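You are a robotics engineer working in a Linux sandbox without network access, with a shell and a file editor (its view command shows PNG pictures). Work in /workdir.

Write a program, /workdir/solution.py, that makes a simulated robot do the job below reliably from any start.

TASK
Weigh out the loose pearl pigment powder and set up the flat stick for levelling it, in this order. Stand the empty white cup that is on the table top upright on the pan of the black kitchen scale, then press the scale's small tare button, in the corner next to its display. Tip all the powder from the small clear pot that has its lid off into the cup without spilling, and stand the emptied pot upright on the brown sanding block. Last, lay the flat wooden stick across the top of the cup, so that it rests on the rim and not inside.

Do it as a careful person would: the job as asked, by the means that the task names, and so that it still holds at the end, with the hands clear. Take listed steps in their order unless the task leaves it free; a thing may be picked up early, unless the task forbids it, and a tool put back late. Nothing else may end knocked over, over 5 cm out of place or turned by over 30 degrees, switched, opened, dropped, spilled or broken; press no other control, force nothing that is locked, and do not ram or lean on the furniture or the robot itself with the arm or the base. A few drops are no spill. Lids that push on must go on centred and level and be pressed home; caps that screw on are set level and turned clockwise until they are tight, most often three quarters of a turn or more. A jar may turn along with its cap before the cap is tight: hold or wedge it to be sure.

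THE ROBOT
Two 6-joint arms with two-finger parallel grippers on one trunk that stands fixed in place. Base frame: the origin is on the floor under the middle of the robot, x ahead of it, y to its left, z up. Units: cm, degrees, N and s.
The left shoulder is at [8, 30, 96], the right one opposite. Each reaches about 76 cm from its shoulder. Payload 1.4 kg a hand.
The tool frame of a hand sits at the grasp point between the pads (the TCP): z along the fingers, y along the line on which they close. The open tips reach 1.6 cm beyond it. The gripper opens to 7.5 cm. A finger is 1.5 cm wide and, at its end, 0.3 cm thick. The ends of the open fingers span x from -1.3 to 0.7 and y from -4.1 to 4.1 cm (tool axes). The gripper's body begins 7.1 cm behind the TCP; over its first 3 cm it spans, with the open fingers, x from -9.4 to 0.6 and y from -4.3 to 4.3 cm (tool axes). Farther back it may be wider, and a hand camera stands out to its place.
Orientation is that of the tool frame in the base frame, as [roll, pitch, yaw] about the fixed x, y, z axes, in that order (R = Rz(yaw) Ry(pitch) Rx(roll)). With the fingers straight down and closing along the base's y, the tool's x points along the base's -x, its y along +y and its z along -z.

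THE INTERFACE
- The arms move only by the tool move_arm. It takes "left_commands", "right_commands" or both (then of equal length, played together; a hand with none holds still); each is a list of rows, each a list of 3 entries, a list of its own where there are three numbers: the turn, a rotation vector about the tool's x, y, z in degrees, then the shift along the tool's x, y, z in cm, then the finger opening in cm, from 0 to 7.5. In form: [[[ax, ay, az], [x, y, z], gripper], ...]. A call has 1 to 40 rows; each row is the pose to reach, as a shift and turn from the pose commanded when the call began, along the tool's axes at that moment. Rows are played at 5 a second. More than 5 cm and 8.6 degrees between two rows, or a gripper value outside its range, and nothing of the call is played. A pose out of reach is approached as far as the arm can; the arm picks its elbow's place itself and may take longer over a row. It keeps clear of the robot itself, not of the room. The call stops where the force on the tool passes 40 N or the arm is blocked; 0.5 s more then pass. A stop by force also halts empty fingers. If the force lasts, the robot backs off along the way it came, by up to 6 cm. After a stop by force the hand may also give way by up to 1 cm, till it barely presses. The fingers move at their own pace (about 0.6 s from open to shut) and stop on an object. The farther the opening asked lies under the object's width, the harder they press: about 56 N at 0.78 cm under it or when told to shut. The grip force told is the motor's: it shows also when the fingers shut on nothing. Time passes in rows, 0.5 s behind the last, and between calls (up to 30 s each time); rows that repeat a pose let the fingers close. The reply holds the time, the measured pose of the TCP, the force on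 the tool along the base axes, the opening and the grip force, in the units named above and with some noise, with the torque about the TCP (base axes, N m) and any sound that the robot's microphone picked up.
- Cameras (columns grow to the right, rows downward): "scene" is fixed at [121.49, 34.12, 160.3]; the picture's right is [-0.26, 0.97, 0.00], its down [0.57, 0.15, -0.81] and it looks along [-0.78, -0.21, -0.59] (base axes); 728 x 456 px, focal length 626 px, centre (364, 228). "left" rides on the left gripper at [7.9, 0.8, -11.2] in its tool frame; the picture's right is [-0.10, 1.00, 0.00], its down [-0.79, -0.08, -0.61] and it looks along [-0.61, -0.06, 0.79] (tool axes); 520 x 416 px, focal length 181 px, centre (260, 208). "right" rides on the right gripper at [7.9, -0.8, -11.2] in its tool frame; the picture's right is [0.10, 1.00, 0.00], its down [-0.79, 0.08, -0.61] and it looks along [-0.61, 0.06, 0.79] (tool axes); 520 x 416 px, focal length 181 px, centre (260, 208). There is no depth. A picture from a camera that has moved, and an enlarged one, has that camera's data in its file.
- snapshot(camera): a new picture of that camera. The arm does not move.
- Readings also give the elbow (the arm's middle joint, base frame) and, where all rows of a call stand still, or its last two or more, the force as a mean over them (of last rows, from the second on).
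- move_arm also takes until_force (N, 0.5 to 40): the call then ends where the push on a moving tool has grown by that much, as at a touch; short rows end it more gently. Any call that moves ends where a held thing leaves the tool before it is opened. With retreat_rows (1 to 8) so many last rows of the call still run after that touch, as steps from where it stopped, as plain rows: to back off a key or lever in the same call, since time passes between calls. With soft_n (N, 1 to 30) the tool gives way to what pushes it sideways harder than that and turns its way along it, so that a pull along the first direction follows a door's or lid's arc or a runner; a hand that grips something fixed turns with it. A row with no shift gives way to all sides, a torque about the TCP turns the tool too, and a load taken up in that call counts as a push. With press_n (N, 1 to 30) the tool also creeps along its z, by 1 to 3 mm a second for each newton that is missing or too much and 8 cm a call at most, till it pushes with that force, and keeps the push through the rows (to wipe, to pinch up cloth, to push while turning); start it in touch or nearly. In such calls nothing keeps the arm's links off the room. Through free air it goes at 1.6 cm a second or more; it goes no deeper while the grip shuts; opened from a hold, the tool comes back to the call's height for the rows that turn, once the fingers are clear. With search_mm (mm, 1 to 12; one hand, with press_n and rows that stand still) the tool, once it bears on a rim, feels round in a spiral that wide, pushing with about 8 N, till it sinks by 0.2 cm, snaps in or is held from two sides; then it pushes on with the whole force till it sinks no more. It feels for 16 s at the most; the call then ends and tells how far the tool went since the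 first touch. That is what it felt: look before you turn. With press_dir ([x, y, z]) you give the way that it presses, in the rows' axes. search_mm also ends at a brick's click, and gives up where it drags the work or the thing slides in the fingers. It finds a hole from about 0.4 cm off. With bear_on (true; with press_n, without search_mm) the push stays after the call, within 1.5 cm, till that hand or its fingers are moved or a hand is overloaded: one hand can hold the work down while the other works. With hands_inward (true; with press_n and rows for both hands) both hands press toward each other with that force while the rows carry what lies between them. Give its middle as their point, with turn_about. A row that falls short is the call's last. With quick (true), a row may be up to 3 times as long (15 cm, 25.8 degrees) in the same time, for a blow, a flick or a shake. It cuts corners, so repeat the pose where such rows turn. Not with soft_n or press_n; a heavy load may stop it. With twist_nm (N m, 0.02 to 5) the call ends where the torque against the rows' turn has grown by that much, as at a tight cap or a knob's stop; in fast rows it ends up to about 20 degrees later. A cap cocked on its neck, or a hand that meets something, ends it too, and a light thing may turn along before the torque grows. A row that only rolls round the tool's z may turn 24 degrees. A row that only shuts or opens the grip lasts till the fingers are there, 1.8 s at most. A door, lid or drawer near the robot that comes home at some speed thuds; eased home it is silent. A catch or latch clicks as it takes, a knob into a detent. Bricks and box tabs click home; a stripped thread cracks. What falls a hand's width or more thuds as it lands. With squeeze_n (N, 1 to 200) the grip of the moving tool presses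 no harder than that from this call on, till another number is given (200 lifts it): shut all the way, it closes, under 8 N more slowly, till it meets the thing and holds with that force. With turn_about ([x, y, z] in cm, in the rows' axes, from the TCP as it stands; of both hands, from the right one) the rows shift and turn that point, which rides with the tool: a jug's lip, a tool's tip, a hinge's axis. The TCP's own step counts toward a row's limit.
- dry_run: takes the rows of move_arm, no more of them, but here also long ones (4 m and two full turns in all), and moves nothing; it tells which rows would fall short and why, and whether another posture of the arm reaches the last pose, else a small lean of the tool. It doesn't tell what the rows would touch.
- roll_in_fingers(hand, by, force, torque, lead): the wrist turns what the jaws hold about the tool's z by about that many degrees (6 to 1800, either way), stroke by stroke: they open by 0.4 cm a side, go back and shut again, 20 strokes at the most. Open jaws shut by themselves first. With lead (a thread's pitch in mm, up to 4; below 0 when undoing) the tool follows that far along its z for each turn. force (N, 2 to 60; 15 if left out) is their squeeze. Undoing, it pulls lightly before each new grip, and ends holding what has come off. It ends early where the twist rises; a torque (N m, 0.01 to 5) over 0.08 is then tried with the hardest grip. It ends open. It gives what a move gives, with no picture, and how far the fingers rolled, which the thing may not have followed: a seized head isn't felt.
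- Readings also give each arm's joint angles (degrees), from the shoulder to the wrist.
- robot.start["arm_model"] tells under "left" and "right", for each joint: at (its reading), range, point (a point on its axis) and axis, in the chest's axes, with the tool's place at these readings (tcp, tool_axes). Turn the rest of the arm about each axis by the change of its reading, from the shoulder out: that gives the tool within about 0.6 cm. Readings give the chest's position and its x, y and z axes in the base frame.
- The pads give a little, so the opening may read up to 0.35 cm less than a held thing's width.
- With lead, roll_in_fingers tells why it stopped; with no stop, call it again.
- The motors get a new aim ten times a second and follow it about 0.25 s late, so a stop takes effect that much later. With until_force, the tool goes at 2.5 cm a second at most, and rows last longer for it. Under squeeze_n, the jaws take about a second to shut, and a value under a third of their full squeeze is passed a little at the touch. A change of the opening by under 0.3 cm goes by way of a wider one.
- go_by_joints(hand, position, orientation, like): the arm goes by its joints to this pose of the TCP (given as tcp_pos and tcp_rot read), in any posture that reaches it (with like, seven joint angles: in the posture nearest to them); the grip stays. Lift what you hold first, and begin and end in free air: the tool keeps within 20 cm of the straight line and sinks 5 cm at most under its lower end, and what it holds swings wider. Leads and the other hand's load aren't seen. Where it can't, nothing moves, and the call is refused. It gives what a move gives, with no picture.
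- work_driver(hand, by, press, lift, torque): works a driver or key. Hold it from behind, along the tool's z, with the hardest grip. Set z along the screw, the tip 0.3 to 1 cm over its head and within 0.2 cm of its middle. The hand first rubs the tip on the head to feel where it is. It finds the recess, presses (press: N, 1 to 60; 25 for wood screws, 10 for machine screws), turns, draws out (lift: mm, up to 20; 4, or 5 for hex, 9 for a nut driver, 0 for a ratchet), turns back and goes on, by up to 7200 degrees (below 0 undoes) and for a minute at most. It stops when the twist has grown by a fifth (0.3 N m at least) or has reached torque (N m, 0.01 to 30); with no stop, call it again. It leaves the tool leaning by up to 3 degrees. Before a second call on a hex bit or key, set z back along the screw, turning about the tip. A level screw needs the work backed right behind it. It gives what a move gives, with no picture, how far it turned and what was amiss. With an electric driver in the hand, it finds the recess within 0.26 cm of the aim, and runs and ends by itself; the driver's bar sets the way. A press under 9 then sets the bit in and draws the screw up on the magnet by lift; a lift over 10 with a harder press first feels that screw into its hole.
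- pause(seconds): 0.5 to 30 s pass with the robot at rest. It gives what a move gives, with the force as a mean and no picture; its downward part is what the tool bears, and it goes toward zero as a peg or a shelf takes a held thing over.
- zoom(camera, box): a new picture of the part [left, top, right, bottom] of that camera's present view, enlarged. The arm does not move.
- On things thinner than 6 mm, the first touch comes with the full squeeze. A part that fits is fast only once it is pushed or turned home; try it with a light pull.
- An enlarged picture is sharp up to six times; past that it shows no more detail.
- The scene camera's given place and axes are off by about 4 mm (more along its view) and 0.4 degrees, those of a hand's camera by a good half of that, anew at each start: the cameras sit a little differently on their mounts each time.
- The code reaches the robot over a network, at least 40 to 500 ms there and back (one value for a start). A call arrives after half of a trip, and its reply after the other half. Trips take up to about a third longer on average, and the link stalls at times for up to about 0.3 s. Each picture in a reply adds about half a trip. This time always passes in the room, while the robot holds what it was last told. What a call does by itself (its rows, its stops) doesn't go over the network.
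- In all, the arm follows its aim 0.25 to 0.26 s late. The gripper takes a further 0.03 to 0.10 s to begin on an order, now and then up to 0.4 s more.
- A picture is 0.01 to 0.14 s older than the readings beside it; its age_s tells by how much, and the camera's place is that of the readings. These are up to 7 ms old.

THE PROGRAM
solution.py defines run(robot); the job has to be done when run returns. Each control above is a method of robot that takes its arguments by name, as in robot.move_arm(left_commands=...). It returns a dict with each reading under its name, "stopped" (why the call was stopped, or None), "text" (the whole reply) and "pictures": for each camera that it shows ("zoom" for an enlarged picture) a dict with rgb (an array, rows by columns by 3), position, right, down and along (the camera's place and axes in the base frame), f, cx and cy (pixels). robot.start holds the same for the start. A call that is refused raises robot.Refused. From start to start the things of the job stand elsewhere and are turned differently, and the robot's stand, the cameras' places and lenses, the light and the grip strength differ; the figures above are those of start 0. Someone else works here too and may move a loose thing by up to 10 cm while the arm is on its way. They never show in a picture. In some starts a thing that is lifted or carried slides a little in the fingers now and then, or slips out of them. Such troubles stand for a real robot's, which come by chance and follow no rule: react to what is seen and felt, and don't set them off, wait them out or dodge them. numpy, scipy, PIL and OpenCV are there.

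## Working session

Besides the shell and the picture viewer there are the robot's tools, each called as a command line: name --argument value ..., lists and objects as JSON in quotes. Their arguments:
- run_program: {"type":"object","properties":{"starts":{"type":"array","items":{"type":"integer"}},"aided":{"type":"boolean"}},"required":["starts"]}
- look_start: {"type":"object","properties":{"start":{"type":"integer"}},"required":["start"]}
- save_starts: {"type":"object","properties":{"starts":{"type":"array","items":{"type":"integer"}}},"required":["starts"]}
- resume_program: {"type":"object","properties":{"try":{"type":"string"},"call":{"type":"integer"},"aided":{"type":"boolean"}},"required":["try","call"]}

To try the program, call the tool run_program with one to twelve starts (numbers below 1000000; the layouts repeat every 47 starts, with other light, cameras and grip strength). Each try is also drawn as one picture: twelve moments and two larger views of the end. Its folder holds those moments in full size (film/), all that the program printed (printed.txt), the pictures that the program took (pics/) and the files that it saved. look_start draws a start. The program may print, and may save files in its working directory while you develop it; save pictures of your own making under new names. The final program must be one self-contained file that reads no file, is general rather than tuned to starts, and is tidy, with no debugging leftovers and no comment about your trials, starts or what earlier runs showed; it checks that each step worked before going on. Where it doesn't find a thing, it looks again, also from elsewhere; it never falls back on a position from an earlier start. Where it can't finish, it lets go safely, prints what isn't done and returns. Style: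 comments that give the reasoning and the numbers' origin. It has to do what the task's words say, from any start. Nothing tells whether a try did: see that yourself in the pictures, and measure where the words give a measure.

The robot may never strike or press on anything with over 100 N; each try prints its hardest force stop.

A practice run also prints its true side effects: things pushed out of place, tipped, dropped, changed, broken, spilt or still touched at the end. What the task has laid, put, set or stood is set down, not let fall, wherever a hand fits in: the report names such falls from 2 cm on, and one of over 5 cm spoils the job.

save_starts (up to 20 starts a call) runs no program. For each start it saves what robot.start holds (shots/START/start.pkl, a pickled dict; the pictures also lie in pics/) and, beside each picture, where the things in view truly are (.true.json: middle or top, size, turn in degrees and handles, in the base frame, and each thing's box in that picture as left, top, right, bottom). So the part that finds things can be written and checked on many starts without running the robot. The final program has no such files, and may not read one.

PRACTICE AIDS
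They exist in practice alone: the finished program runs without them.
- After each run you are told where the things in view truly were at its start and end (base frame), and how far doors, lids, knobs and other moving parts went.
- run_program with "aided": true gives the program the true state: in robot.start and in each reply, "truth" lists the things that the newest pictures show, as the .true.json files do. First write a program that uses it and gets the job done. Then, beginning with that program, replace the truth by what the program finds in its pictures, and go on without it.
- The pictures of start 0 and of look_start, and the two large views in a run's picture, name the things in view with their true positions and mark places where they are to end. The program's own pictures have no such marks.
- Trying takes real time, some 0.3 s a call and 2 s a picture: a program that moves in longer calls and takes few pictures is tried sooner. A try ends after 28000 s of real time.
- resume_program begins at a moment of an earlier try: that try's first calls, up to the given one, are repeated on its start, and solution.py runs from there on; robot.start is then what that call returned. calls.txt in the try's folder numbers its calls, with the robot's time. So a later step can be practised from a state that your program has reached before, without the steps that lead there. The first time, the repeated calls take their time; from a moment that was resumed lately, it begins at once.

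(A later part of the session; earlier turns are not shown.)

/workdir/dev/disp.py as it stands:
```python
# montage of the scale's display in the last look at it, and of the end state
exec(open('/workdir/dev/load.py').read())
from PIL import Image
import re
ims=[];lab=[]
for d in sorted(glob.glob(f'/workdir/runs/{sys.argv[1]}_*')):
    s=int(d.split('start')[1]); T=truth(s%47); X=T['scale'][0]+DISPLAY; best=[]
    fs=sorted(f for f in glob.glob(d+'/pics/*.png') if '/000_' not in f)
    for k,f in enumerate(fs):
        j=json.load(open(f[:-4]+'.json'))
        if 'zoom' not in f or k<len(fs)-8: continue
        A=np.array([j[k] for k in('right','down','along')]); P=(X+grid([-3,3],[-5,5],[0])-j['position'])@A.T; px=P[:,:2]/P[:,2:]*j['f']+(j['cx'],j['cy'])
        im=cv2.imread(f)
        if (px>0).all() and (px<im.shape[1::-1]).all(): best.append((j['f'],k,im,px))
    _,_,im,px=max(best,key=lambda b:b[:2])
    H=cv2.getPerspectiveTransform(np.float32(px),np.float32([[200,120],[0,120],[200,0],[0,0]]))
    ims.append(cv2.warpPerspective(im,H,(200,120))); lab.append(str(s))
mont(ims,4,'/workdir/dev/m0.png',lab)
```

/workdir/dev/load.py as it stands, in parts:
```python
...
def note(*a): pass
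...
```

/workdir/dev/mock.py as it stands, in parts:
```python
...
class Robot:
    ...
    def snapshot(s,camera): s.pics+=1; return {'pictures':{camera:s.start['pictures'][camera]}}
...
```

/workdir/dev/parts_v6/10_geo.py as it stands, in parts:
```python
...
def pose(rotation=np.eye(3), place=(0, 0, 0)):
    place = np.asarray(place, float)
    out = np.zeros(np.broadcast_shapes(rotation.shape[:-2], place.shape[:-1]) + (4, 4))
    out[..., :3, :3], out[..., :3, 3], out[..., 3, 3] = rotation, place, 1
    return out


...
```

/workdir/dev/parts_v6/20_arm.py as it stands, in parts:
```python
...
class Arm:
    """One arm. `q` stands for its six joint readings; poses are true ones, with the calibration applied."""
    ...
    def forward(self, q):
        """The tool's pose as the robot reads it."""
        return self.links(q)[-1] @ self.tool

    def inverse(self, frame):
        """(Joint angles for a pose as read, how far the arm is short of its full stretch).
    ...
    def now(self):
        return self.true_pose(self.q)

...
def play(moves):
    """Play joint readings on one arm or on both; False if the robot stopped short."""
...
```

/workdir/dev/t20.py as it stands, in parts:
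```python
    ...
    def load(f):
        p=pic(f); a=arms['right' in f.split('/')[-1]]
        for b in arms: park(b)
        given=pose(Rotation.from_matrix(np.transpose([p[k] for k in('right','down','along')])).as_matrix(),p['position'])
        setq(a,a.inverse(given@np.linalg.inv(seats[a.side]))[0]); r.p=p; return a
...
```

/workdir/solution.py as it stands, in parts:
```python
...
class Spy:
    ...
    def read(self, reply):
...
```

View /workdir/dev/m0.png

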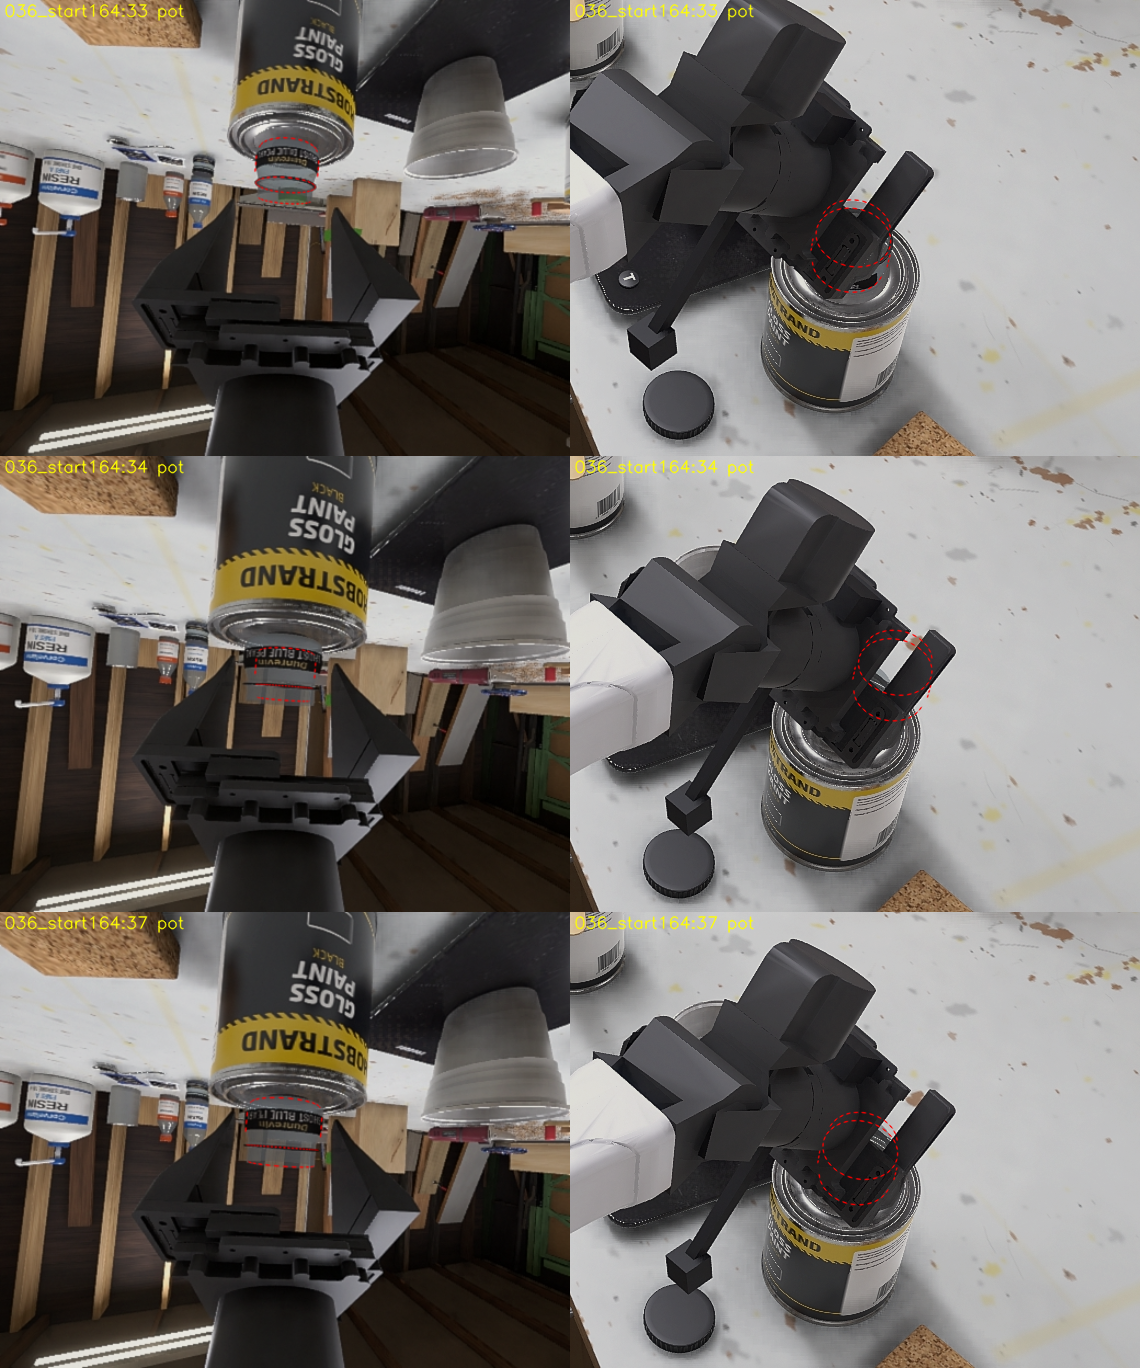

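run_program --starts '[166,167,168,169,170,171,172,173]'

```text
start 166: the program ran to its end; ended at 422 s after 178 calls; force stops 0; side effects: none; picture: runs/037_start166/film.png
truly, at the start (base frame, cm): mixing cup middle [64.9, 23.6, 94.7], turned 156.0 degrees; kitchen scale pan top [52.8, -0.9, 91.8], turned -90.0 degrees; kitchen scale tare button middle [42.4, -6.4, 91.9], slid to -0.0 (shut 0.0, open 0.2); pearl pigment pot middle [55.3, -19.3, 104.0], turned -55.0 degrees; sanding block middle [56.9, -36.1, 91.5], turned -6.0 degrees; stir stick middle [48.0, 24.1, 101.9], turned -105.0 degrees; lid middle [42.0, -17.9, 90.5], turned -90.0 degrees; gloss paint tin middle [48.0, 24.1, 95.9], turned -90.0 degrees; gloss paint tin middle [55.0, -17.9, 95.9], turned -90.0 degrees; kitchen scale middle [51.0, -0.9, 90.9], turned -90.0 degrees; mixing drawer middle [56.5, -51.8, 76.5], slid to 0.0 (shut 0.0, open 38.0); glove drawer middle [56.4, -0.5, 76.5], slid to 0.0 (shut 0.0, open 38.0); clamp drawer middle [56.5, 60.2, 76.5], slid to 0.0 (shut 0.0, open 38.0)
truly, at the end (base frame, cm): mixing cup middle [52.7, -0.8, 96.5], turned 138.0 degrees; kitchen scale pan top [52.8, -0.9, 91.8], turned -90.0 degrees; kitchen scale tare button middle [42.4, -6.4, 91.9], slid to -0.0 (shut 0.0, open 0.2); pearl pigment pot middle [57.2, -36.2, 95.2], turned -42.0 degrees; sanding block middle [56.9, -36.1, 91.5], turned -6.0 degrees; stir stick middle [52.2, -0.7, 101.4], turned -105.0 degrees
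truly, parts that move: kitchen scale tare button slides from 0 (shut) to 2 (open) mm: -0 at the start, -0 to 2 on the way, -0 at the end; mixing drawer slides from 0 (shut) to 380 (open) mm: 0 at the start, 0 to 0 on the way, 0 at the end; glove drawer slides from 0 (shut) to 380 (open) mm: 0 at the start, 0 to 0 on the way, 0 at the end; clamp drawer slides from 0 (shut) to 380 (open) mm: 0 at the start, 0 to 0 on the way, 0 at the end
Done: the powder is in the tared cup, the pot is on the block and the stick lies across the rim.

start 167: the program ran to its end; ended at 407 s after 168 calls; force stops 0; side effects: none; picture: runs/037_start167/film.png
truly, at the start (base frame, cm): mixing cup middle [66.3, 18.8, 94.7], turned 62.0 degrees; kitchen scale pan top [57.8, 0.5, 91.8], turned -90.0 degrees; kitchen scale tare button middle [47.4, -5.0, 91.9], slid to -0.0 (shut 0.0, open 0.2); pearl pigment pot middle [59.4, -17.6, 104.0], turned -121.0 degrees; sanding block middle [46.6, -26.9, 91.5], turned 141.0 degrees; stir stick middle [53.0, 25.5, 101.9], turned -105.0 degrees; lid middle [47.0, -16.5, 90.5], turned -90.0 degrees; gloss paint tin middle [53.0, 25.5, 95.9], turned -90.0 degrees; gloss paint tin middle [60.0, -16.5, 95.9], turned -90.0 degrees; mixing drawer middle [61.5, -46.8, 76.5], slid to 0.0 (shut 0.0, open 38.0); kitchen scale middle [56.0, 0.5, 90.9], turned -90.0 degrees; glove drawer middle [61.4, 4.5, 76.5], slid to 0.0 (shut 0.0, open 38.0)
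truly, at the end (base frame, cm): mixing cup middle [57.5, 0.5, 96.5], turned 36.0 degrees; kitchen scale pan top [57.8, 0.5, 91.8], turned -90.0 degrees; kitchen scale tare button middle [47.4, -5.0, 91.9], slid to -0.0 (shut 0.0, open 0.2); pearl pigment pot middle [46.7, -27.0, 95.2], turned -82.0 degrees; sanding block middle [46.6, -26.9, 91.5], turned 141.0 degrees; stir stick middle [57.5, 0.1, 101.4], turned -105.0 degrees
truly, parts that move: kitchen scale tare button slides from 0 (shut) to 2 (open) mm: -0 at the start, -0 to 2 on the way, -0 at the end; mixing drawer slides from 0 (shut) to 380 (open) mm: 0 at the start, 0 to 0 on the way, 0 at the end; glove drawer slides from 0 (shut) to 380 (open) mm: 0 at the start, 0 to 0 on the way, 0 at the end
Done: the powder is in the tared cup, the pot is on the block and the stick lies across the rim.

start 168: the program ran to its end; ended at 471 s after 166 calls; force stops 0; side effects: none; picture: runs/037_start168/film.png
truly, at the start (base frame, cm): mixing cup middle [73.3, 8.2, 94.7], turned 26.0 degrees; kitchen scale pan top [52.8, -5.4, 91.8], turned -90.0 degrees; kitchen scale tare button middle [42.4, -10.9, 91.9], slid to -0.0 (shut 0.0, open 0.2); pearl pigment pot middle [53.2, -23.1, 104.0], turned -20.0 degrees; sanding block middle [50.1, -47.1, 91.5], turned 81.0 degrees; stir stick middle [48.0, 19.6, 101.9], turned -105.0 degrees; lid middle [42.0, -22.4, 90.5], turned -90.0 degrees; gloss paint tin middle [48.0, 19.6, 95.9], turned -90.0 degrees; gloss paint tin middle [55.0, -22.4, 95.9], turned -90.0 degrees; mixing drawer middle [56.5, -41.8, 76.5], slid to 0.0 (shut 0.0, open 38.0); kitchen scale middle [51.0, -5.4, 90.9], turned -90.0 degrees; glove drawer middle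 [56.4, 9.5, 76.5], slid to 0.0 (shut 0.0, open 38.0)
truly, at the end (base frame, cm): mixing cup middle [52.6, -5.2, 96.5], turned 28.0 degrees; kitchen scale pan top [52.8, -5.4, 91.8], turned -90.0 degrees; kitchen scale tare button middle [42.4, -10.9, 91.9], slid to -0.0 (shut 0.0, open 0.2); pearl pigment pot middle [50.2, -46.6, 95.2], turned -135.0 degrees; sanding block middle [50.1, -47.1, 91.5], turned 81.0 degrees; stir stick middle [52.3, -5.4, 101.4], turned -105.0 degrees; lid middle [42.0, -22.4, 90.5], turned -90.0 degrees
truly, parts that move: kitchen scale tare button slides from 0 (shut) to 2 (open) mm: -0 at the start, -0 to 2 on the way, -0 at the end; mixing drawer slides from 0 (shut) to 380 (open) mm: 0 at the start, 0 to 0 on the way, 0 at the end; glove drawer slides from 0 (shut) to 380 (open) mm: 0 at the start, 0 to 0 on the way, 0 at the end; heat gun fan turns from 0 (shut) to 360 (open) degrees: 0 at the start, 0 to 0 on the way, 0 at the end; heat gun switch slides from 0 (shut) to 12 (open) mm: 0 at the start, 0 to 0 on the way, 0 at the end
Done: the powder is in the tared cup, the pot is on the block and the stick lies across the rim.

start 169: the program ran to its end; ended at 440 s after 166 calls; force stops 0; side effects: none; picture: runs/037_start169/film.png
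truly, at the start (base frame, cm): mixing cup middle [71.1, 22.4, 94.7], turned 127.0 degrees; kitchen scale pan top [57.8, 3.8, 91.8], turned -90.0 degrees; kitchen scale tare button middle [47.4, -1.7, 91.9], slid to -0.0 (shut 0.0, open 0.2); pearl pigment pot middle [60.9, -12.3, 104.0], turned -81.0 degrees; sanding block middle [47.6, -26.5, 91.5], turned 71.0 degrees; stir stick middle [53.0, 28.8, 101.9], turned -105.0 degrees; gloss paint tin middle [53.0, 28.8, 95.9], turned -90.0 degrees; lid middle [47.0, -13.2, 90.5], turned -90.0 degrees; mixing drawer middle [61.5, -36.8, 76.5], slid to 0.0 (shut 0.0, open 38.0); gloss paint tin middle [60.0, -13.2, 95.9], turned -90.0 degrees; glove drawer middle [61.4, 14.5, 76.5], slid to 0.0 (shut 0.0, open 38.0); kitchen scale middle [56.0, 3.8, 90.9], turned -90.0 degrees
truly, at the end (base frame, cm): mixing cup middle [57.4, 3.6, 96.5], turned 111.0 degrees; kitchen scale pan top [57.8, 3.8, 91.8], turned -90.0 degrees; kitchen scale tare button middle [47.4, -1.7, 91.9], slid to -0.0 (shut 0.0, open 0.2); pearl pigment pot middle [47.6, -26.7, 95.2], turned -50.0 degrees; sanding block middle [47.6, -26.5, 91.5], turned 71.0 degrees; stir stick middle [57.4, 3.3, 101.4], turned -105.0 degrees
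truly, parts that move: kitchen scale tare button slides from 0 (shut) to 2 (open) mm: -0 at the start, -0 to 2 on the way, -0 at the end; mixing drawer slides from 0 (shut) to 380 (open) mm: 0 at the start, 0 to 0 on the way, 0 at the end; glove drawer slides from 0 (shut) to 380 (open) mm: 0 at the start, 0 to 0 on the way, 0 at the end; heat gun fan turns from 0 (shut) to 360 (open) degrees: 0 at the start, 0 to 0 on the way, 0 at the end
Done: the powder is in the tared cup, the pot is on the block and the stick lies across the rim.

start 170: the program ran to its end; ended at 443 s after 164 calls; force stops 0; side effects: none; picture: runs/037_start170/film.png
truly, at the start (base frame, cm): mixing cup middle [67.6, 21.2, 94.7], turned -32.0 degrees; kitchen scale pan top [52.8, -0.4, 91.8], turned -90.0 degrees; kitchen scale tare button middle [42.4, -5.9, 91.9], slid to -0.0 (shut 0.0, open 0.2); pearl pigment pot middle [55.9, -17.7, 104.0], turned 118.0 degrees; sanding block middle [59.9, -40.7, 91.5], turned 44.0 degrees; stir stick middle [48.0, 24.6, 101.9], turned -105.0 degrees; lid middle [42.0, -17.4, 90.5], turned -90.0 degrees; gloss paint tin middle [48.0, 24.6, 95.9], turned -90.0 degrees; gloss paint tin middle [55.0, -17.4, 95.9], turned -90.0 degrees; kitchen scale middle [51.0, -0.4, 90.9], turned -90.0 degrees; mixing drawer middle [56.5, -51.8, 76.5], slid to 0.0 (shut 0.0, open 38.0); clamp drawer middle [56.5, 60.2, 76.5], slid to 0.0 (shut 0.0, open 38.0); glove drawer middle [56.4, -0.5, 76.5], slid to 0.0 (shut 0.0, open 38.0)
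truly, at the end (base frame, cm): mixing cup middle [52.5, -0.8, 96.5], turned -59.0 degrees; kitchen scale pan top [52.8, -0.4, 91.8], turned -90.0 degrees; kitchen scale tare button middle [42.4, -5.9, 91.9], slid to -0.0 (shut 0.0, open 0.2); pearl pigment pot middle [59.9, -40.8, 95.2], turned 160.0 degrees; sanding block middle [59.9, -40.7, 91.5], turned 44.0 degrees; stir stick middle [52.8, -0.8, 101.4], turned -104.0 degrees
truly, parts that move: kitchen scale tare button slides from 0 (shut) to 2 (open) mm: -0 at the start, -0 to 2 on the way, -0 at the end; mixing drawer slides from 0 (shut) to 380 (open) mm: 0 at the start, 0 to 0 on the way, 0 at the end; clamp drawer slides from 0 (shut) to 380 (open) mm: 0 at the start, 0 to 0 on the way, 0 at the end; glove drawer slides from 0 (shut) to 380 (open) mm: 0 at the start, 0 to 0 on the way, 0 at the end
Done: the powder is in the tared cup, the pot is on the block and the stick lies across the rim.

start 171: the program ran to its end; ended at 395 s after 168 calls; force stops 0; side effects: none; picture: runs/037_start171/film.png
truly, at the start (base frame, cm): mixing cup middle [67.9, 24.1, 94.7], turned 108.0 degrees; kitchen scale pan top [57.8, 3.2, 91.8], turned -90.0 degrees; kitchen scale tare button middle [47.4, -2.3, 91.9], slid to -0.0 (shut 0.0, open 0.2); pearl pigment pot middle [59.8, -15.0, 104.0], turned 24.0 degrees; sanding block middle [56.4, -40.4, 91.5], turned 87.0 degrees; stir stick middle [53.0, 28.2, 101.9], turned -105.0 degrees; lid middle [47.0, -13.8, 90.5], turned -90.0 degrees; gloss paint tin middle [53.0, 28.2, 95.9], turned -90.0 degrees; gloss paint tin middle [60.0, -13.8, 95.9], turned -90.0 degrees; mixing drawer middle [61.5, -46.8, 76.5], slid to 0.0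 (shut 0.0, open 38.0); kitchen scale middle [56.0, 3.2, 90.9], turned -90.0 degrees; glove drawer middle [61.4, 4.5, 76.5], slid to 0.0 (shut 0.0, open 38.0)
truly, at the end (base frame, cm): mixing cup middle [57.5, 3.0, 96.5], turned 79.0 degrees; kitchen scale pan top [57.8, 3.2, 91.8], turned -90.0 degrees; kitchen scale tare button middle [47.4, -2.3, 91.9], slid to -0.0 (shut 0.0, open 0.2); pearl pigment pot middle [56.3, -40.5, 95.2], turned 58.0 degrees; sanding block middle [56.4, -40.4, 91.5], turned 87.0 degrees; stir stick middle [57.1, 2.9, 101.4], turned -104.0 degrees
truly, parts that move: kitchen scale tare button slides from 0 (shut) to 2 (open) mm: -0 at the start, -0 to 1.8 on the way, -0 at the end; mixing drawer slides from 0 (shut) to 380 (open) mm: 0 at the start, 0 to 0 on the way, 0 at the end; glove drawer slides from 0 (shut) to 380 (open) mm: 0 at the start, 0 to 0 on the way, 0 at the end; heat gun fan turns from 0 (shut) to 360 (open) degrees: 0 at the start, 0 to 0 on the way, 0 at the end
Done: the powder is in the tared cup, the pot is on the block and the stick lies across the rim.

start 172: the program ran to its end; ended at 374 s after 161 calls; force stops 0; side effects: none; picture: runs/037_start172/film.png
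truly, at the start (base frame, cm): mixing cup middle [65.2, 2.2, 94.7], turned -151.0 degrees; kitchen scale pan top [47.8, -6.4, 91.8], turned -90.0 degrees; kitchen scale tare button middle [37.4, -11.9, 91.9], slid to -0.0 (shut 0.0, open 0.2); pearl pigment pot middle [50.9, -23.6, 104.0], turned 42.0 degrees; sanding block middle [51.0, -40.5, 91.5], turned -49.0 degrees; stir stick middle [43.0, 18.6, 101.9], turned -105.0 degrees; gloss paint tin middle [43.0, 18.6, 95.9], turned -90.0 degrees; lid middle [37.0, -23.4, 90.5], turned -90.0 degrees; clamp drawer middle [51.5, 35.2, 76.5], slid to 0.0 (shut 0.0, open 38.0); gloss paint tin middle [50.0, -23.4, 95.9], turned -90.0 degrees; kitchen scale middle [46.0, -6.4, 90.9], turned -90.0 degrees; glove drawer middle [51.4, -25.5, 76.5], slid to 0.0 (shut 0.0, open 38.0)
truly, at the end (base frame, cm): mixing cup middle [47.6, -6.5, 96.5], turned -158.0 degrees; kitchen scale pan top [47.8, -6.4, 91.8], turned -90.0 degrees; kitchen scale tare button middle [37.4, -11.9, 91.9], slid to -0.0 (shut 0.0, open 0.2); pearl pigment pot middle [50.9, -40.4, 95.2], turned 3.0 degrees; sanding block middle [51.0, -40.5, 91.5], turned -49.0 degrees; stir stick middle [47.7, -7.2, 101.4], turned -105.0 degrees; lid middle [37.0, -23.4, 90.5], turned -90.0 degrees
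truly, parts that move: kitchen scale tare button slides from 0 (shut) to 2 (open) mm: -0 at the start, -0 to 2 on the way, -0 at the end; clamp drawer slides from 0 (shut) to 380 (open) mm: 0 at the start, 0 to 0 on the way, 0 at the end; glove drawer slides from 0 (shut) to 380 (open) mm: 0 at the start, 0 to 0 on the way, 0 at the end; cam clamp lever turns from 0 (shut) to 90 (open) degrees: 0 at the start, 0 to 0 on the way, 0 at the end; rasp disc turns from 0 (shut) to 360 (open) degrees: 0 at the start, 0 to 0 on the way, 0 at the end
Done: the powder is in the tared cup, the pot is on the block and the stick lies across the rim.

start 173: the program ran to its end; ended at 454 s after 191 calls; force stops 0; side effects: none; picture: runs/037_start173/film.png
truly, at the start (base frame, cm): mixing cup middle [71.9, 23.4, 94.7], turned -82.0 degrees; kitchen scale pan top [57.8, 8.4, 91.8], turned -90.0 degrees; kitchen scale tare button middle [47.4, 2.9, 91.9], slid to -0.0 (shut 0.0, open 0.2); pearl pigment pot middle [60.4, -9.3, 104.0], turned 82.0 degrees; sanding block middle [62.3, -24.2, 91.5], turned 93.0 degrees; stir stick middle [53.0, 33.4, 101.9], turned -105.0 degrees; gloss paint tin middle [53.0, 33.4, 95.9], turned -90.0 degrees; lid middle [47.0, -8.6, 90.5], turned -90.0 degrees; kitchen scale middle [56.0, 8.4, 90.9], turned -90.0 degrees; gloss paint tin middle [60.0, -8.6, 95.9], turned -90.0 degrees; glove drawer middle [61.4, -5.5, 76.5], slid to 0.0 (shut 0.0, open 38.0); clamp drawer middle [61.5, 55.2, 76.5], slid to 0.0 (shut 0.0, open 38.0); mixing drawer middle [61.5, -56.8, 76.5], slid to 0.0 (shut 0.0, open 38.0)
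truly, at the end (base frame, cm): mixing cup middle [57.7, 8.6, 96.5], turned -94.0 degrees; kitchen scale pan top [57.8, 8.4, 91.8], turned -90.0 degrees; kitchen scale tare button middle [47.4, 2.9, 91.9], slid to -0.0 (shut 0.0, open 0.2); pearl pigment pot middle [62.3, -24.1, 95.2], turned 110.0 degrees; sanding block middle [62.3, -24.2, 91.5], turned 93.0 degrees; stir stick middle [57.6, 8.5, 101.4], turned -105.0 degrees
truly, parts that move: kitchen scale tare button slides from 0 (shut) to 2 (open) mm: -0 at the start, -0 to 2 on the way, -0 at the end; glove drawer slides from 0 (shut) to 380 (open) mm: 0 at the start, 0 to 0 on the way, 0 at the end; clamp drawer slides from 0 (shut) to 380 (open) mm: 0 at the start, 0 to 0 on the way, 0 at the end; mixing drawer slides from 0 (shut) to 380 (open) mm: 0 at the start, 0 to 0 on the way, 0 at the end
Done: the powder is in the tared cup, the pot is on the block and the stick lies across the rim.
```

```bash
cd /workdir && python3 dev/disp.py 037; for s in 166 173; do echo == $s; cut -c1-150 runs/037_start$s/log.txt | grep -v "^cal \|settle\|^route\|^far\|#\|no match\|^seek\|^release" | head -70; done
```

```text
== 166
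plan 16.33325328169481 left of 54
look cup [64.45 23.73 90.  ] 0.37 outline 0.37 rise 0.21999999999999997
look cup [64.44 23.74 90.  ] 0.33 outline 0.34 rise -0.22000000000000003
gap 0.43
in hand cup [64.49 23.92 91.9 ] [ 0.01  0.06 -0.33] [2.28 0.45 0.  ] 0.35
left behind False
look scale [50.51 -0.65 90.  ] 0.41 outline 0.44 rise 0.21999999999999997
in hand cup [52.37  0.52 94.63] [ 0.98  0.29 -0.28] [ 1.2  -3.86  0.11] 0.38
look cup [52.27 -0.73 91.8 ] 0.4 outline 0.43 rise -0.22000000000000003
plan 1.0 right of 2
look scale [50.48 -0.64 90.  ] 0.41 outline 0.44 rise 0.21999999999999997
look cup [52.2  -0.51 91.8 ] 0.52 outline 0.55 rise 0.0
   heard: click
pressed [0.15 0.04 0.22] True
plan -88.40318634055018 right of 5
look pot [ 54.88 -19.14 101.8 ] 0.31 outline 0.4 rise 0.0
look pot [ 54.89 -19.18 101.8 ] 0.21 outline 0.39 rise -0.22000000000000003
gap 5.2
in hand pot [ 54.84 -19.27 102.24] [ 0.11 -0.11 -1.8 ] [ 0.83 -3.7  -0.  ] 0.37
left behind False
look pot [ 54.72 -19.16 101.8 ] 0.23 outline 0.42 rise 0.21999999999999997
plan -88.55130665550347 right of 5
look pot [ 54.72 -19.21 101.8 ] 0.28 outline 0.41 rise 0.0
look pot [ 54.67 -19.21 101.8 ] 0.23 outline 0.37 rise 0.0
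gap 5.26
in hand pot [ 54.6  -19.13 103.98] [ 0.04  0.13 -0.07] [ 1.69 -1.38  0.01] 0.28
left behind False
look cup [52.32 -0.66 91.8 ] 0.48 outline 0.49 rise 0.44000000000000006
in hand pot [ 50.13   2.12 105.8 ] [-0.03  0.14 -0.04] [-0.45  1.58  0.01] 0.2
tipped 160 [-0.13 -0.41 -0.32] True
in hand pot [ 54.04  -3.51 102.91] [ 0.02 -0.23 -0.22] [-3.05  0.92  0.01] 0.07
in hand pot [ 54.06 -17.9  102.83] [-0.52  0.09 -2.23] [1.23 5.08 0.22] 0.37
look pot [ 54.96 -17.57 101.8 ] 0.27 outline 0.41 rise -0.44000000000000006
plan 5.23023393295447 right of 14
look pot [ 54.98 -17.63 101.8 ] 0.13 outline 0.38 rise 0.0
look pot [ 54.94 -17.8  101.8 ] 0.33 outline 0.37 rise 0.0
gap 5.33
in hand pot [ 54.99 -17.76 104.34] [ 0.02 -0.06 -0.04] [0.28 0.96 0.  ] 0.38
left behind False
look block [ 56.42 -36.02  90.  ] 0.38 outline 0.38 rise 0.21999999999999997
in hand pot [ 56.27 -35.38 105.51] [-0.11  0.36 -0.05] [-0.4   0.46  0.  ] 0.32
look pot [ 56.75 -36.2   93.  ] 0.25 outline 0.45 rise -0.44000000000000006
plan 5.548741272111672 left of 21
look stick [ 47.61  24.28 101.8 ] 0.55 outline 0.56 rise 0.0
look stick [ 47.63  24.38 101.8 ] 0.57 outline 0.57 rise 0.0
gap 0.12
in hand stick [ 47.74  24.4  104.44] [-0.01 -0.22  0.01] [-0.88 -0.52 -0.08] 0.48
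left behind False
look cup [52.14 -0.72 91.8 ] 0.4 outline 0.43 rise 0.0
in hand stick [ 52.37  -0.68 105.15] [-0.09 -0.21  0.02] [-0.18 -0.75  0.56] 0.56
look stick [ 51.75  -0.6  101.3 ] 0.48 outline 0.52 rise 0.0
look scale [50.49 -0.61 90.  ] 0.46 outline 0.46 rise 0.0
look cup [52.22 -0.74 91.8 ] 0.38 outline 0.41 rise 0.0
look block [ 56.35 -35.79  90.  ] 0.32 outline 0.32 rise 0.0
look pot [ 56.77 -36.18  93.  ] 0.42 outline 0.45 rise 0.0
look stick [ 51.76  -0.58 101.3 ] 0.49 outline 0.51 rise 0.0
END cpu 50.897607755 MB 336
== 173
plan 18.53594402855195 left of 45
look cup [71.74 23.31 90.  ] 0.34 outline 0.34 rise 0.21999999999999997
look cup [71.8  23.51 90.  ] 0.21 outline 0.31 rise 0.0
gap 0.53
in hand cup [71.91 23.82 92.91] [ 0.7  -0.02 -0.16] [ 0.86 -3.92 -0.01] 0.32
left behind False
look scale [55.77  8.31 90.  ] 0.46 outline 0.46 rise 0.21999999999999997
in hand cup [57.39  8.57 94.28] [ 0.16  0.45 -0.1 ] [ 1.58 -0.53  0.01] 0.34
look cup [57.44  8.07 91.8 ] 0.4 outline 0.45 rise 0.0
plan 1.0 left of 2
look scale [55.75  8.46 90.  ] 0.36 outline 0.44 rise 0.0
look cup [52.59 10.11 91.8 ] 0.43 outline 0.48 rise 0.0
look scale [55.75  8.4  90.  ] 0.46 outline 0.46 rise 0.0
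plan 12.218803387790231 left of 136
look cup [52.73 10.05 91.8 ] 0.41 outline 0.44 rise 0.0
look cup [52.74 10.07 91.8 ] 0.4 outline 0.42 rise 0.0
gap 0.48
in hand cup [52.47 10.28 94.45] [-0.39  0.11 -0.16] [ 0.96 -0.5  -0.01] 0.38
left behind False
look scale [55.77  8.42 90.  ] 0.4 outline 0.45 rise 0.21999999999999997
in hand cup [57.59  8.2  95.45] [ 0.18 -0.05 -0.12] [-0.28 -1.71 -0.  ] 0.42
look cup [57.54  8.55 91.8 ] 0.39 outline 0.46 rise 0.0
plan 1.0 left of 2
look scale [55.73  8.36 90.  ] 0.43 outline 0.47 rise 0.0
look cup [57.52  8.64 91.8 ] 0.38 outline 0.42 rise 0.0
   heard: click
pressed [ 0.23  0.16 -0.09] True
plan -88.28375518769447 left of 6
look pot [ 60.11  -9.41 101.8 ] 0.37 outline 0.42 rise 0.0
look pot [ 60.11  -9.41 101.8 ] 0.21 outline 0.35 rise 0.0
gap 5.27
in hand pot [ 60.    -9.55 102.92] [-0.04 -0.23 -0.08] [-0.53 -0.93 -0.02] 0.27
left behind False
look cup [57.48  8.59 91.8 ] 0.39 outline 0.43 rise 0.21999999999999997
in hand pot [ 56.28   5.66 105.69] [-0.09 -0.02 -0.05] [-0.84  1.85 -0.01] 0.5
tipped 170 [-0.11 -0.04  0.06] True
in hand pot [ 55.92   5.62 103.05] [ 0.04 -0.12  0.04] [0.51 0.84 0.01] 0.38
in hand pot [ 59.65  -8.69 105.55] [-0.04  0.06 -0.01] [-0.44  0.27  0.  ] 0.5
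look pot [ 60.05  -8.77 101.8 ] 0.42 outline 0.44 rise -0.22000000000000003
plan 5.782961091375823 right of 10
look pot [ 60.27  -8.45 101.8 ] 0.28 outline 0.34 rise 0.21999999999999997
look pot [ 60.16  -8.79 101.8 ] 0.35 outline 0.44 rise -0.22000000000000003
gap 5.27
in hand pot [ 60.36  -8.73 104.67] [ 0.06 -0.02  0.03] [-0.58  0.52  0.01] 0.35
left behind False
look block [ 61.83 -24.39  90.  ] 0.35 outline 0.38 rise 0.0
in hand pot [ 61.7  -24.41 104.78] [-0.21 -0.13  0.02] [-0.54 -0.73 -0.  ] 0.43
look pot [ 61.95 -24.35  93.  ] 0.38 outline 0.5 rise 0.0
plan 5.747948124371352 left of 20
look stick [ 52.87  33.41 101.8 ] 0.48 outline 0.52 rise 0.0
look stick [ 52.86  33.4  101.8 ] 0.47 outline 0.5 rise 0.0
gap 0.16
in hand stick [ 52.86  33.62 104.63] [ 0.21 -0.04 -0.02] [ 0.07 -0.48  0.23] 0.54
left behind False
look cup [57.54  8.55 91.8 ] 0.4 outline 0.42 rise 0.0
in hand stick [ 57.55   8.41 105.44] [-0.05 -0.02 -0.03] [-0.28 -0.59  0.47] 0.57
look stick [ 57.36   8.44 101.3 ] 0.56 outline 0.56 rise 0.0
look scale [55.72  8.21 90.  ] 0.48 outline 0.48 rise 0.0
look cup [57.51  8.56 91.8 ] 0.43 outline 0.52 rise 0.0
look block [ 61.93 -24.21  90.  ] 0.24 outline 0.3 rise 0.0
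look pot [ 62.01 -24.2   93.  ] 0.4 outline 0.43 rise 0.0
look stick [ 57.36   8.43 101.3 ] 0.58 outline 0.58 rise 0.0
END cpu 63.093780049 MB 365
```

View /workdir/dev/m0.png

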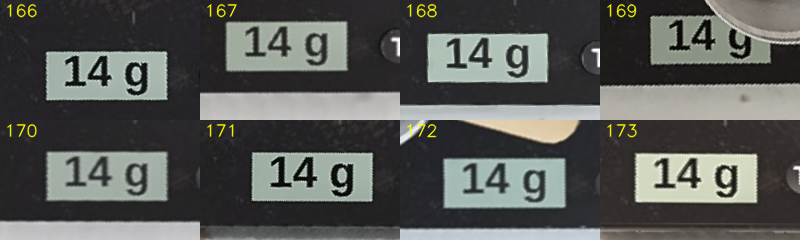

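```bash
cd /workdir && cut -c1-170 runs/037_start173/log.txt | grep -v "^cal " | awk '/#20 /{p=1} p' | head -40; sed -n 58,80p runs/037_start173/calls.txt; python3 dev/dl.py 037_start173:21 037_start173:22 037_start173:24 -n; ls runs/037_start173/film
```

```text
     #20 call 64 t=170 True err 
in hand cup [57.39  8.57 94.28] [ 0.16  0.45 -0.1 ] [ 1.58 -0.53  0.01] 0.34
     #21 call 64 t=170 err  expected err 
release False 0
  settled [-0.09 -0.02  0.06] 
  settled [0.04 0.1  0.07] 
far cup [57.44  8.07 91.8 ] 0.4 near 0.4
look cup [57.44  8.07 91.8 ] 0.4 outline 0.45 rise 0.0
     #22 call 70 t=179 True err 
plan 1.0 left of 2
route left [0.   4.07] [3.66 4.07]
far scale [55.75  8.46 90.  ] 0.36 near 0.36
look scale [55.75  8.46 90.  ] 0.36 outline 0.44 rise 0.0
     #23 call 74 t=189 True err 
far cup [52.59 10.11 91.8 ] 0.43 near -0.06
look cup [52.59 10.11 91.8 ] 0.43 outline 0.48 rise 0.0
     #24 call 74 t=189 True err 
far scale [55.75  8.39 90.  ] 0.46 near 0.46
look scale [55.75  8.4  90.  ] 0.46 outline 0.46 rise 0.0
     #25 call 75 t=189 True err 
plan 12.218803387790231 left of 136
route left [0.   1.23] [0.77 2.79]
far cup [52.73 10.05 91.8 ] 0.41 near 0.41
look cup [52.73 10.05 91.8 ] 0.41 outline 0.44 rise 0.0
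     #26 call 79 t=207 True err 
  settled [ 0.08  0.   -0.11] 
far cup [52.74 10.07 91.8 ] 0.4 near 0.4
look cup [52.74 10.07 91.8 ] 0.4 outline 0.42 rise 0.0
     #27 call 83 t=212 True err 
  settled [ 0.07 -0.01 -0.11] 
gap 0.48
in hand cup [52.47 10.28 94.45] [-0.39  0.11 -0.16] [ 0.96 -0.5  -0.01] 0.38
     #28 call 87 t=218 err  expected err 
left behind False
release False 0
far scale [55.77  8.42 90.  ] 0.4 near 0.4
look scale [55.77  8.42 90.  ] 0.4 outline 0.45 rise 0.21999999999999997
     #29 call 90 t=224 True err 
in hand cup [57.59  8.2  95.45] [ 0.18 -0.05 -0.12] [-0.28 -1.71 -0.  ] 0.42
     #30 call 90 t=224 err  expected err 
58 162.2 s move_arm
59 163.9 s move_arm
60 164.1 s snapshot
61 164.3 s zoom
62 170.0 s move_arm
63 170.1 s snapshot
64 170.6 s zoom
65 173.2 s move_arm
66 174.7 s move_arm
67 176.9 s move_arm
68 179.4 s move_arm
69 179.6 s snapshot
70 179.9 s zoom
71 183.7 s move_arm
72 189.0 s move_arm
73 189.2 s snapshot
74 189.7 s zoom
75 191.3 s zoom
76 201.7 s move_arm
77 206.9 s move_arm
78 207.0 s snapshot
79 207.6 s zoom
80 210.3 s move_arm
00_0s.png
01_23s.png
02_53s.png
03_82s.png
04_109s.png
05_141s.png
06_170s.png
07_216s.png
08_254s.png
09_306s.png
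10_380s.png
11_454s.png
```

View /workdir/dev/m0.png

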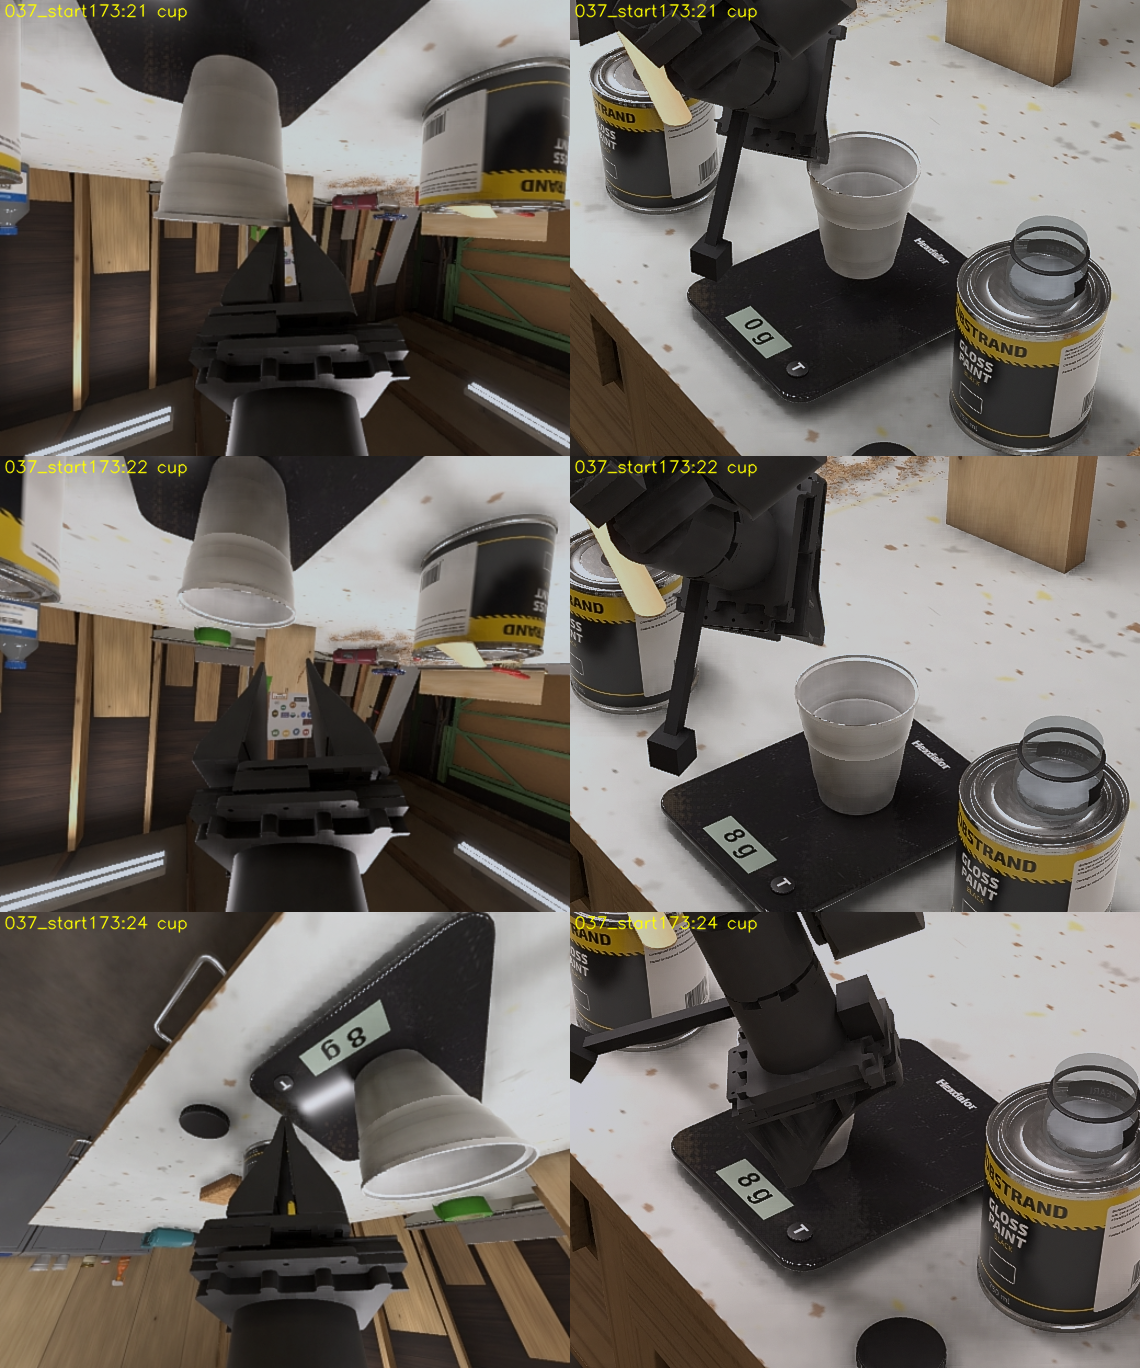

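```bash
cd /workdir && ls runs/037_start173/pics | grep "left.json" | tr '\n' ' '; cat dev/build.sh; ls shots | tr '\n' ' '; python3 - <<'E'
import json
for n in ('089','094','088','093','095'):
    import glob
    for f in glob.glob(f'/workdir/runs/037_start173/pics/{n}_left.json'): print(f,json.load(open(f)))
E
```

```text
000_left.json 011_left.json 013_left.json 016_left.json 018_left.json 021_left.json 024_left.json 027_left.json 029_left.json 032_left.json 068_left.json 073_left.json 078_left.json 082_left.json 089_left.json 094_left.json 100_left.json 104_left.json 109_left.json 112_left.json 119_left.json 124_left.json 133_left.json 138_left.json 142_left.json 145_left.json 155_left.json 159_left.json 165_left.json 200_left.json 204_left.json 208_left.json 211_left.json 218_left.json cd /workdir; cat dev/parts/10_geo.py dev/note.py $(ls dev/parts/*.py | grep -v 10_geo) dev/hooks.py > solution.py; python3 -c "import ast;ast.parse(open('solution.py').read())"
0 1 10 11 12 13 14 15 16 17 18 19 2 20 21 22 23 24 25 26 27 28 29 3 30 31 32 33 34 35 36 37 38 4 40 41 42 43 44 45 46 47 48 49 5 50 51 52 53 54 55 56 57 58 6 60 64 7 70 71 74 75 76 77 78 79 8 81 83 84 85 87 88 89 9 90 91 93 /workdir/runs/037_start173/pics/089_left.json {'position': [41.24, 4.99, 106.31], 'right': [-0.4123, 0.9105, -0.0302], 'down': [-0.0394, 0.0152, 0.9991], 'along': [0.9102, 0.4131, 0.0295], 'f': 181.1, 'cx': 260.0, 'cy': 208.0, 'age_s': 0.031}
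/workdir/runs/037_start173/pics/094_left.json {'position': [38.39, 10.53, 105.72], 'right': [0.6751, 0.7356, 0.0573], 'down': [0.3648, -0.4002, 0.8407], 'along': [0.6413, -0.5466, -0.5385], 'f': 181.1, 'cx': 260.0, 'cy': 208.0, 'age_s': 0.047}
```

save_starts --starts '[173]'

```text
shots/173: start.pkl, pics/000_scene.true.json, pics/000_right.true.json, pics/000_left.true.json
```

```bash
cd /workdir && cp solution.py dev/solution_instr_v6.py && cat > dev/diag173.py <<'E'
exec(open('/workdir/dev/load.py').read())
st=pickle.load(open('/workdir/shots/173/start.pkl','rb'))
class R: start=st
a=Arm(R,'left')
def cam(p): return pose(Rotation.from_matrix(np.transpose([p[k] for k in('right','down','along')])).as_matrix(),p['position'])
seat=np.linalg.inv(a.forward(a.q))@cam(st['pictures']['left'])
qs=[a.inverse(cam(json.load(open(f'/workdir/runs/037_start173/pics/{n}_left.json')))@np.linalg.inv(seat))[0] for n in('089','094')]
print(qs)
src=open('/workdir/dev/parts/10_geo.py').read()+'def note(*a): pass\n'+open('/workdir/dev/parts/20_arm.py').read()
def plain(o):
    if isinstance(o,dict): return {k:plain(v) for k,v in o.items()}
    return np.asarray(o).tolist()
src+=f'''
MODEL={plain(st["arm_model"])!r}
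Q1={qs[1].tolist()!r}
def run(robot):
    first=robot.start
    class R: start=dict(first, arm_model=MODEL); move_arm=robot.move_arm
    R.start["chest position"]={plain(st["chest position"])!r}
    a=Arm(R,"left"); a.reply=robot.pause(seconds=0.5); a.grip=0.0
    def show():
        r=robot.snapshot(camera="scene")
        c=[t for t in r["truth"] if t["name"]=="mixing cup"] if isinstance(r["truth"],list) else r["truth"]
        balls,rad=a.balls(a.now,0.0)
        p=np.array(c[0]["centre"]); d=balls-p
        dist=np.hypot((np.hypot(d[:,0],d[:,1])-4.4).clip(0),(abs(d[:,2])-4.75).clip(0))-rad
        print(round(r["clock"],1),"cup",c[0]["centre"],c[0]["yaw"],"tcp",np.round(a.now[:3,3],1),"clear",round(dist.min(),1))
    show()
    qs=np.linspace(a.q,np.array(Q1),25)[1:]
    for part in np.array_split(qs,6):
        play({{a:part}}); show()
'''
open('/workdir/solution.py','w').write(src)
E
python3 dev/diag173.py
```

```text
[array([ 31.46,  29.77,  59.28,  52.34, 131.14,  47.36]), array([33.55, 46.07, 40.1 , 73.98, 89.97, -3.89])]
```

resume_program --try "037_start173" --call 71 --aided true

```text
start 173: the program crashed; ended at 185 s after 2 calls; force stops 0; side effects: none; picture: runs/039_start173/film.png
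truly, at the start (base frame, cm): mixing cup middle [71.9, 23.4, 94.7], turned -82.0 degrees; kitchen scale pan top [57.8, 8.4, 91.8], turned -90.0 degrees; kitchen scale tare button middle [47.4, 2.9, 91.9], slid to -0.0 (shut 0.0, open 0.2); pearl pigment pot middle [60.4, -9.3, 104.0], turned 82.0 degrees; sanding block middle [62.3, -24.2, 91.5], turned 93.0 degrees; stir stick middle [53.0, 33.4, 101.9], turned -105.0 degrees; gloss paint tin middle [53.0, 33.4, 95.9], turned -90.0 degrees; lid middle [47.0, -8.6, 90.5], turned -90.0 degrees; kitchen scale middle [56.0, 8.4, 90.9], turned -90.0 degrees; gloss paint tin middle [60.0, -8.6, 95.9], turned -90.0 degrees; glove drawer middle [61.4, -5.5, 76.5], slid to 0.0 (shut 0.0, open 38.0); clamp drawer middle [61.5, 55.2, 76.5], slid to 0.0 (shut 0.0, open 38.0); mixing drawer middle [61.5, -56.8, 76.5], slid to 0.0 (shut 0.0, open 38.0)
truly, at the end (base frame, cm): mixing cup middle [57.6, 8.2, 96.5], turned -83.0 degrees; kitchen scale pan top [57.8, 8.4, 91.8], turned -90.0 degrees; kitchen scale tare button middle [47.4, 2.9, 91.9], slid to -0.0 (shut 0.0, open 0.2); pearl pigment pot middle [60.4, -9.3, 104.0], turned 82.0 degrees; sanding block middle [62.3, -24.2, 91.5], turned 93.0 degrees; stir stick middle [53.0, 33.4, 101.9], turned -105.0 degrees; kitchen scale middle [56.0, 8.4, 90.9], turned -90.0 degrees; gloss paint tin middle [60.0, -8.6, 95.9], turned -90.0 degrees; gloss paint tin middle [53.0, 33.4, 95.9], turned -90.0 degrees; lid middle [47.0, -8.6, 90.5], turned -90.0 degrees; glove drawer middle [61.4, -5.5, 76.5], slid to 0.0 (shut 0.0, open 38.0)
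truly, parts that move: kitchen scale tare button slides from 0 (shut) to 2 (open) mm: -0 at the start, -0 to -0 on the way, -0 at the end; glove drawer slides from 0 (shut) to 380 (open) mm: 0 at the start, 0 to 0 on the way, 0 at the end; clamp drawer slides from 0 (shut) to 380 (open) mm: 0 at the start, 0 to 0 on the way, 0 at the end; mixing drawer slides from 0 (shut) to 380 (open) mm: 0 at the start, 0 to 0 on the way, 0 at the end
Traceback (most recent call last):
  File "solution.py", line 342, in run
    show()
    ~~~~^^
  File "solution.py", line 341, in show
    print(round(r["clock"],1),"cup",c[0]["centre"],c[0]["yaw"],"tcp",np.round(a.now[:3,3],1),"clear",round(dist.min(),1))
                ~^^^^^^^^^
KeyError: 'clock'
```

```bash
cd /workdir && sed -i 's/round(r\["clock"\],1)/round(a.reply["clock"],1)/' dev/diag173.py && python3 dev/diag173.py
```

```text
[array([ 31.46,  29.77,  59.28,  52.34, 131.14,  47.36]), array([33.55, 46.07, 40.1 , 73.98, 89.97, -3.89])]
```

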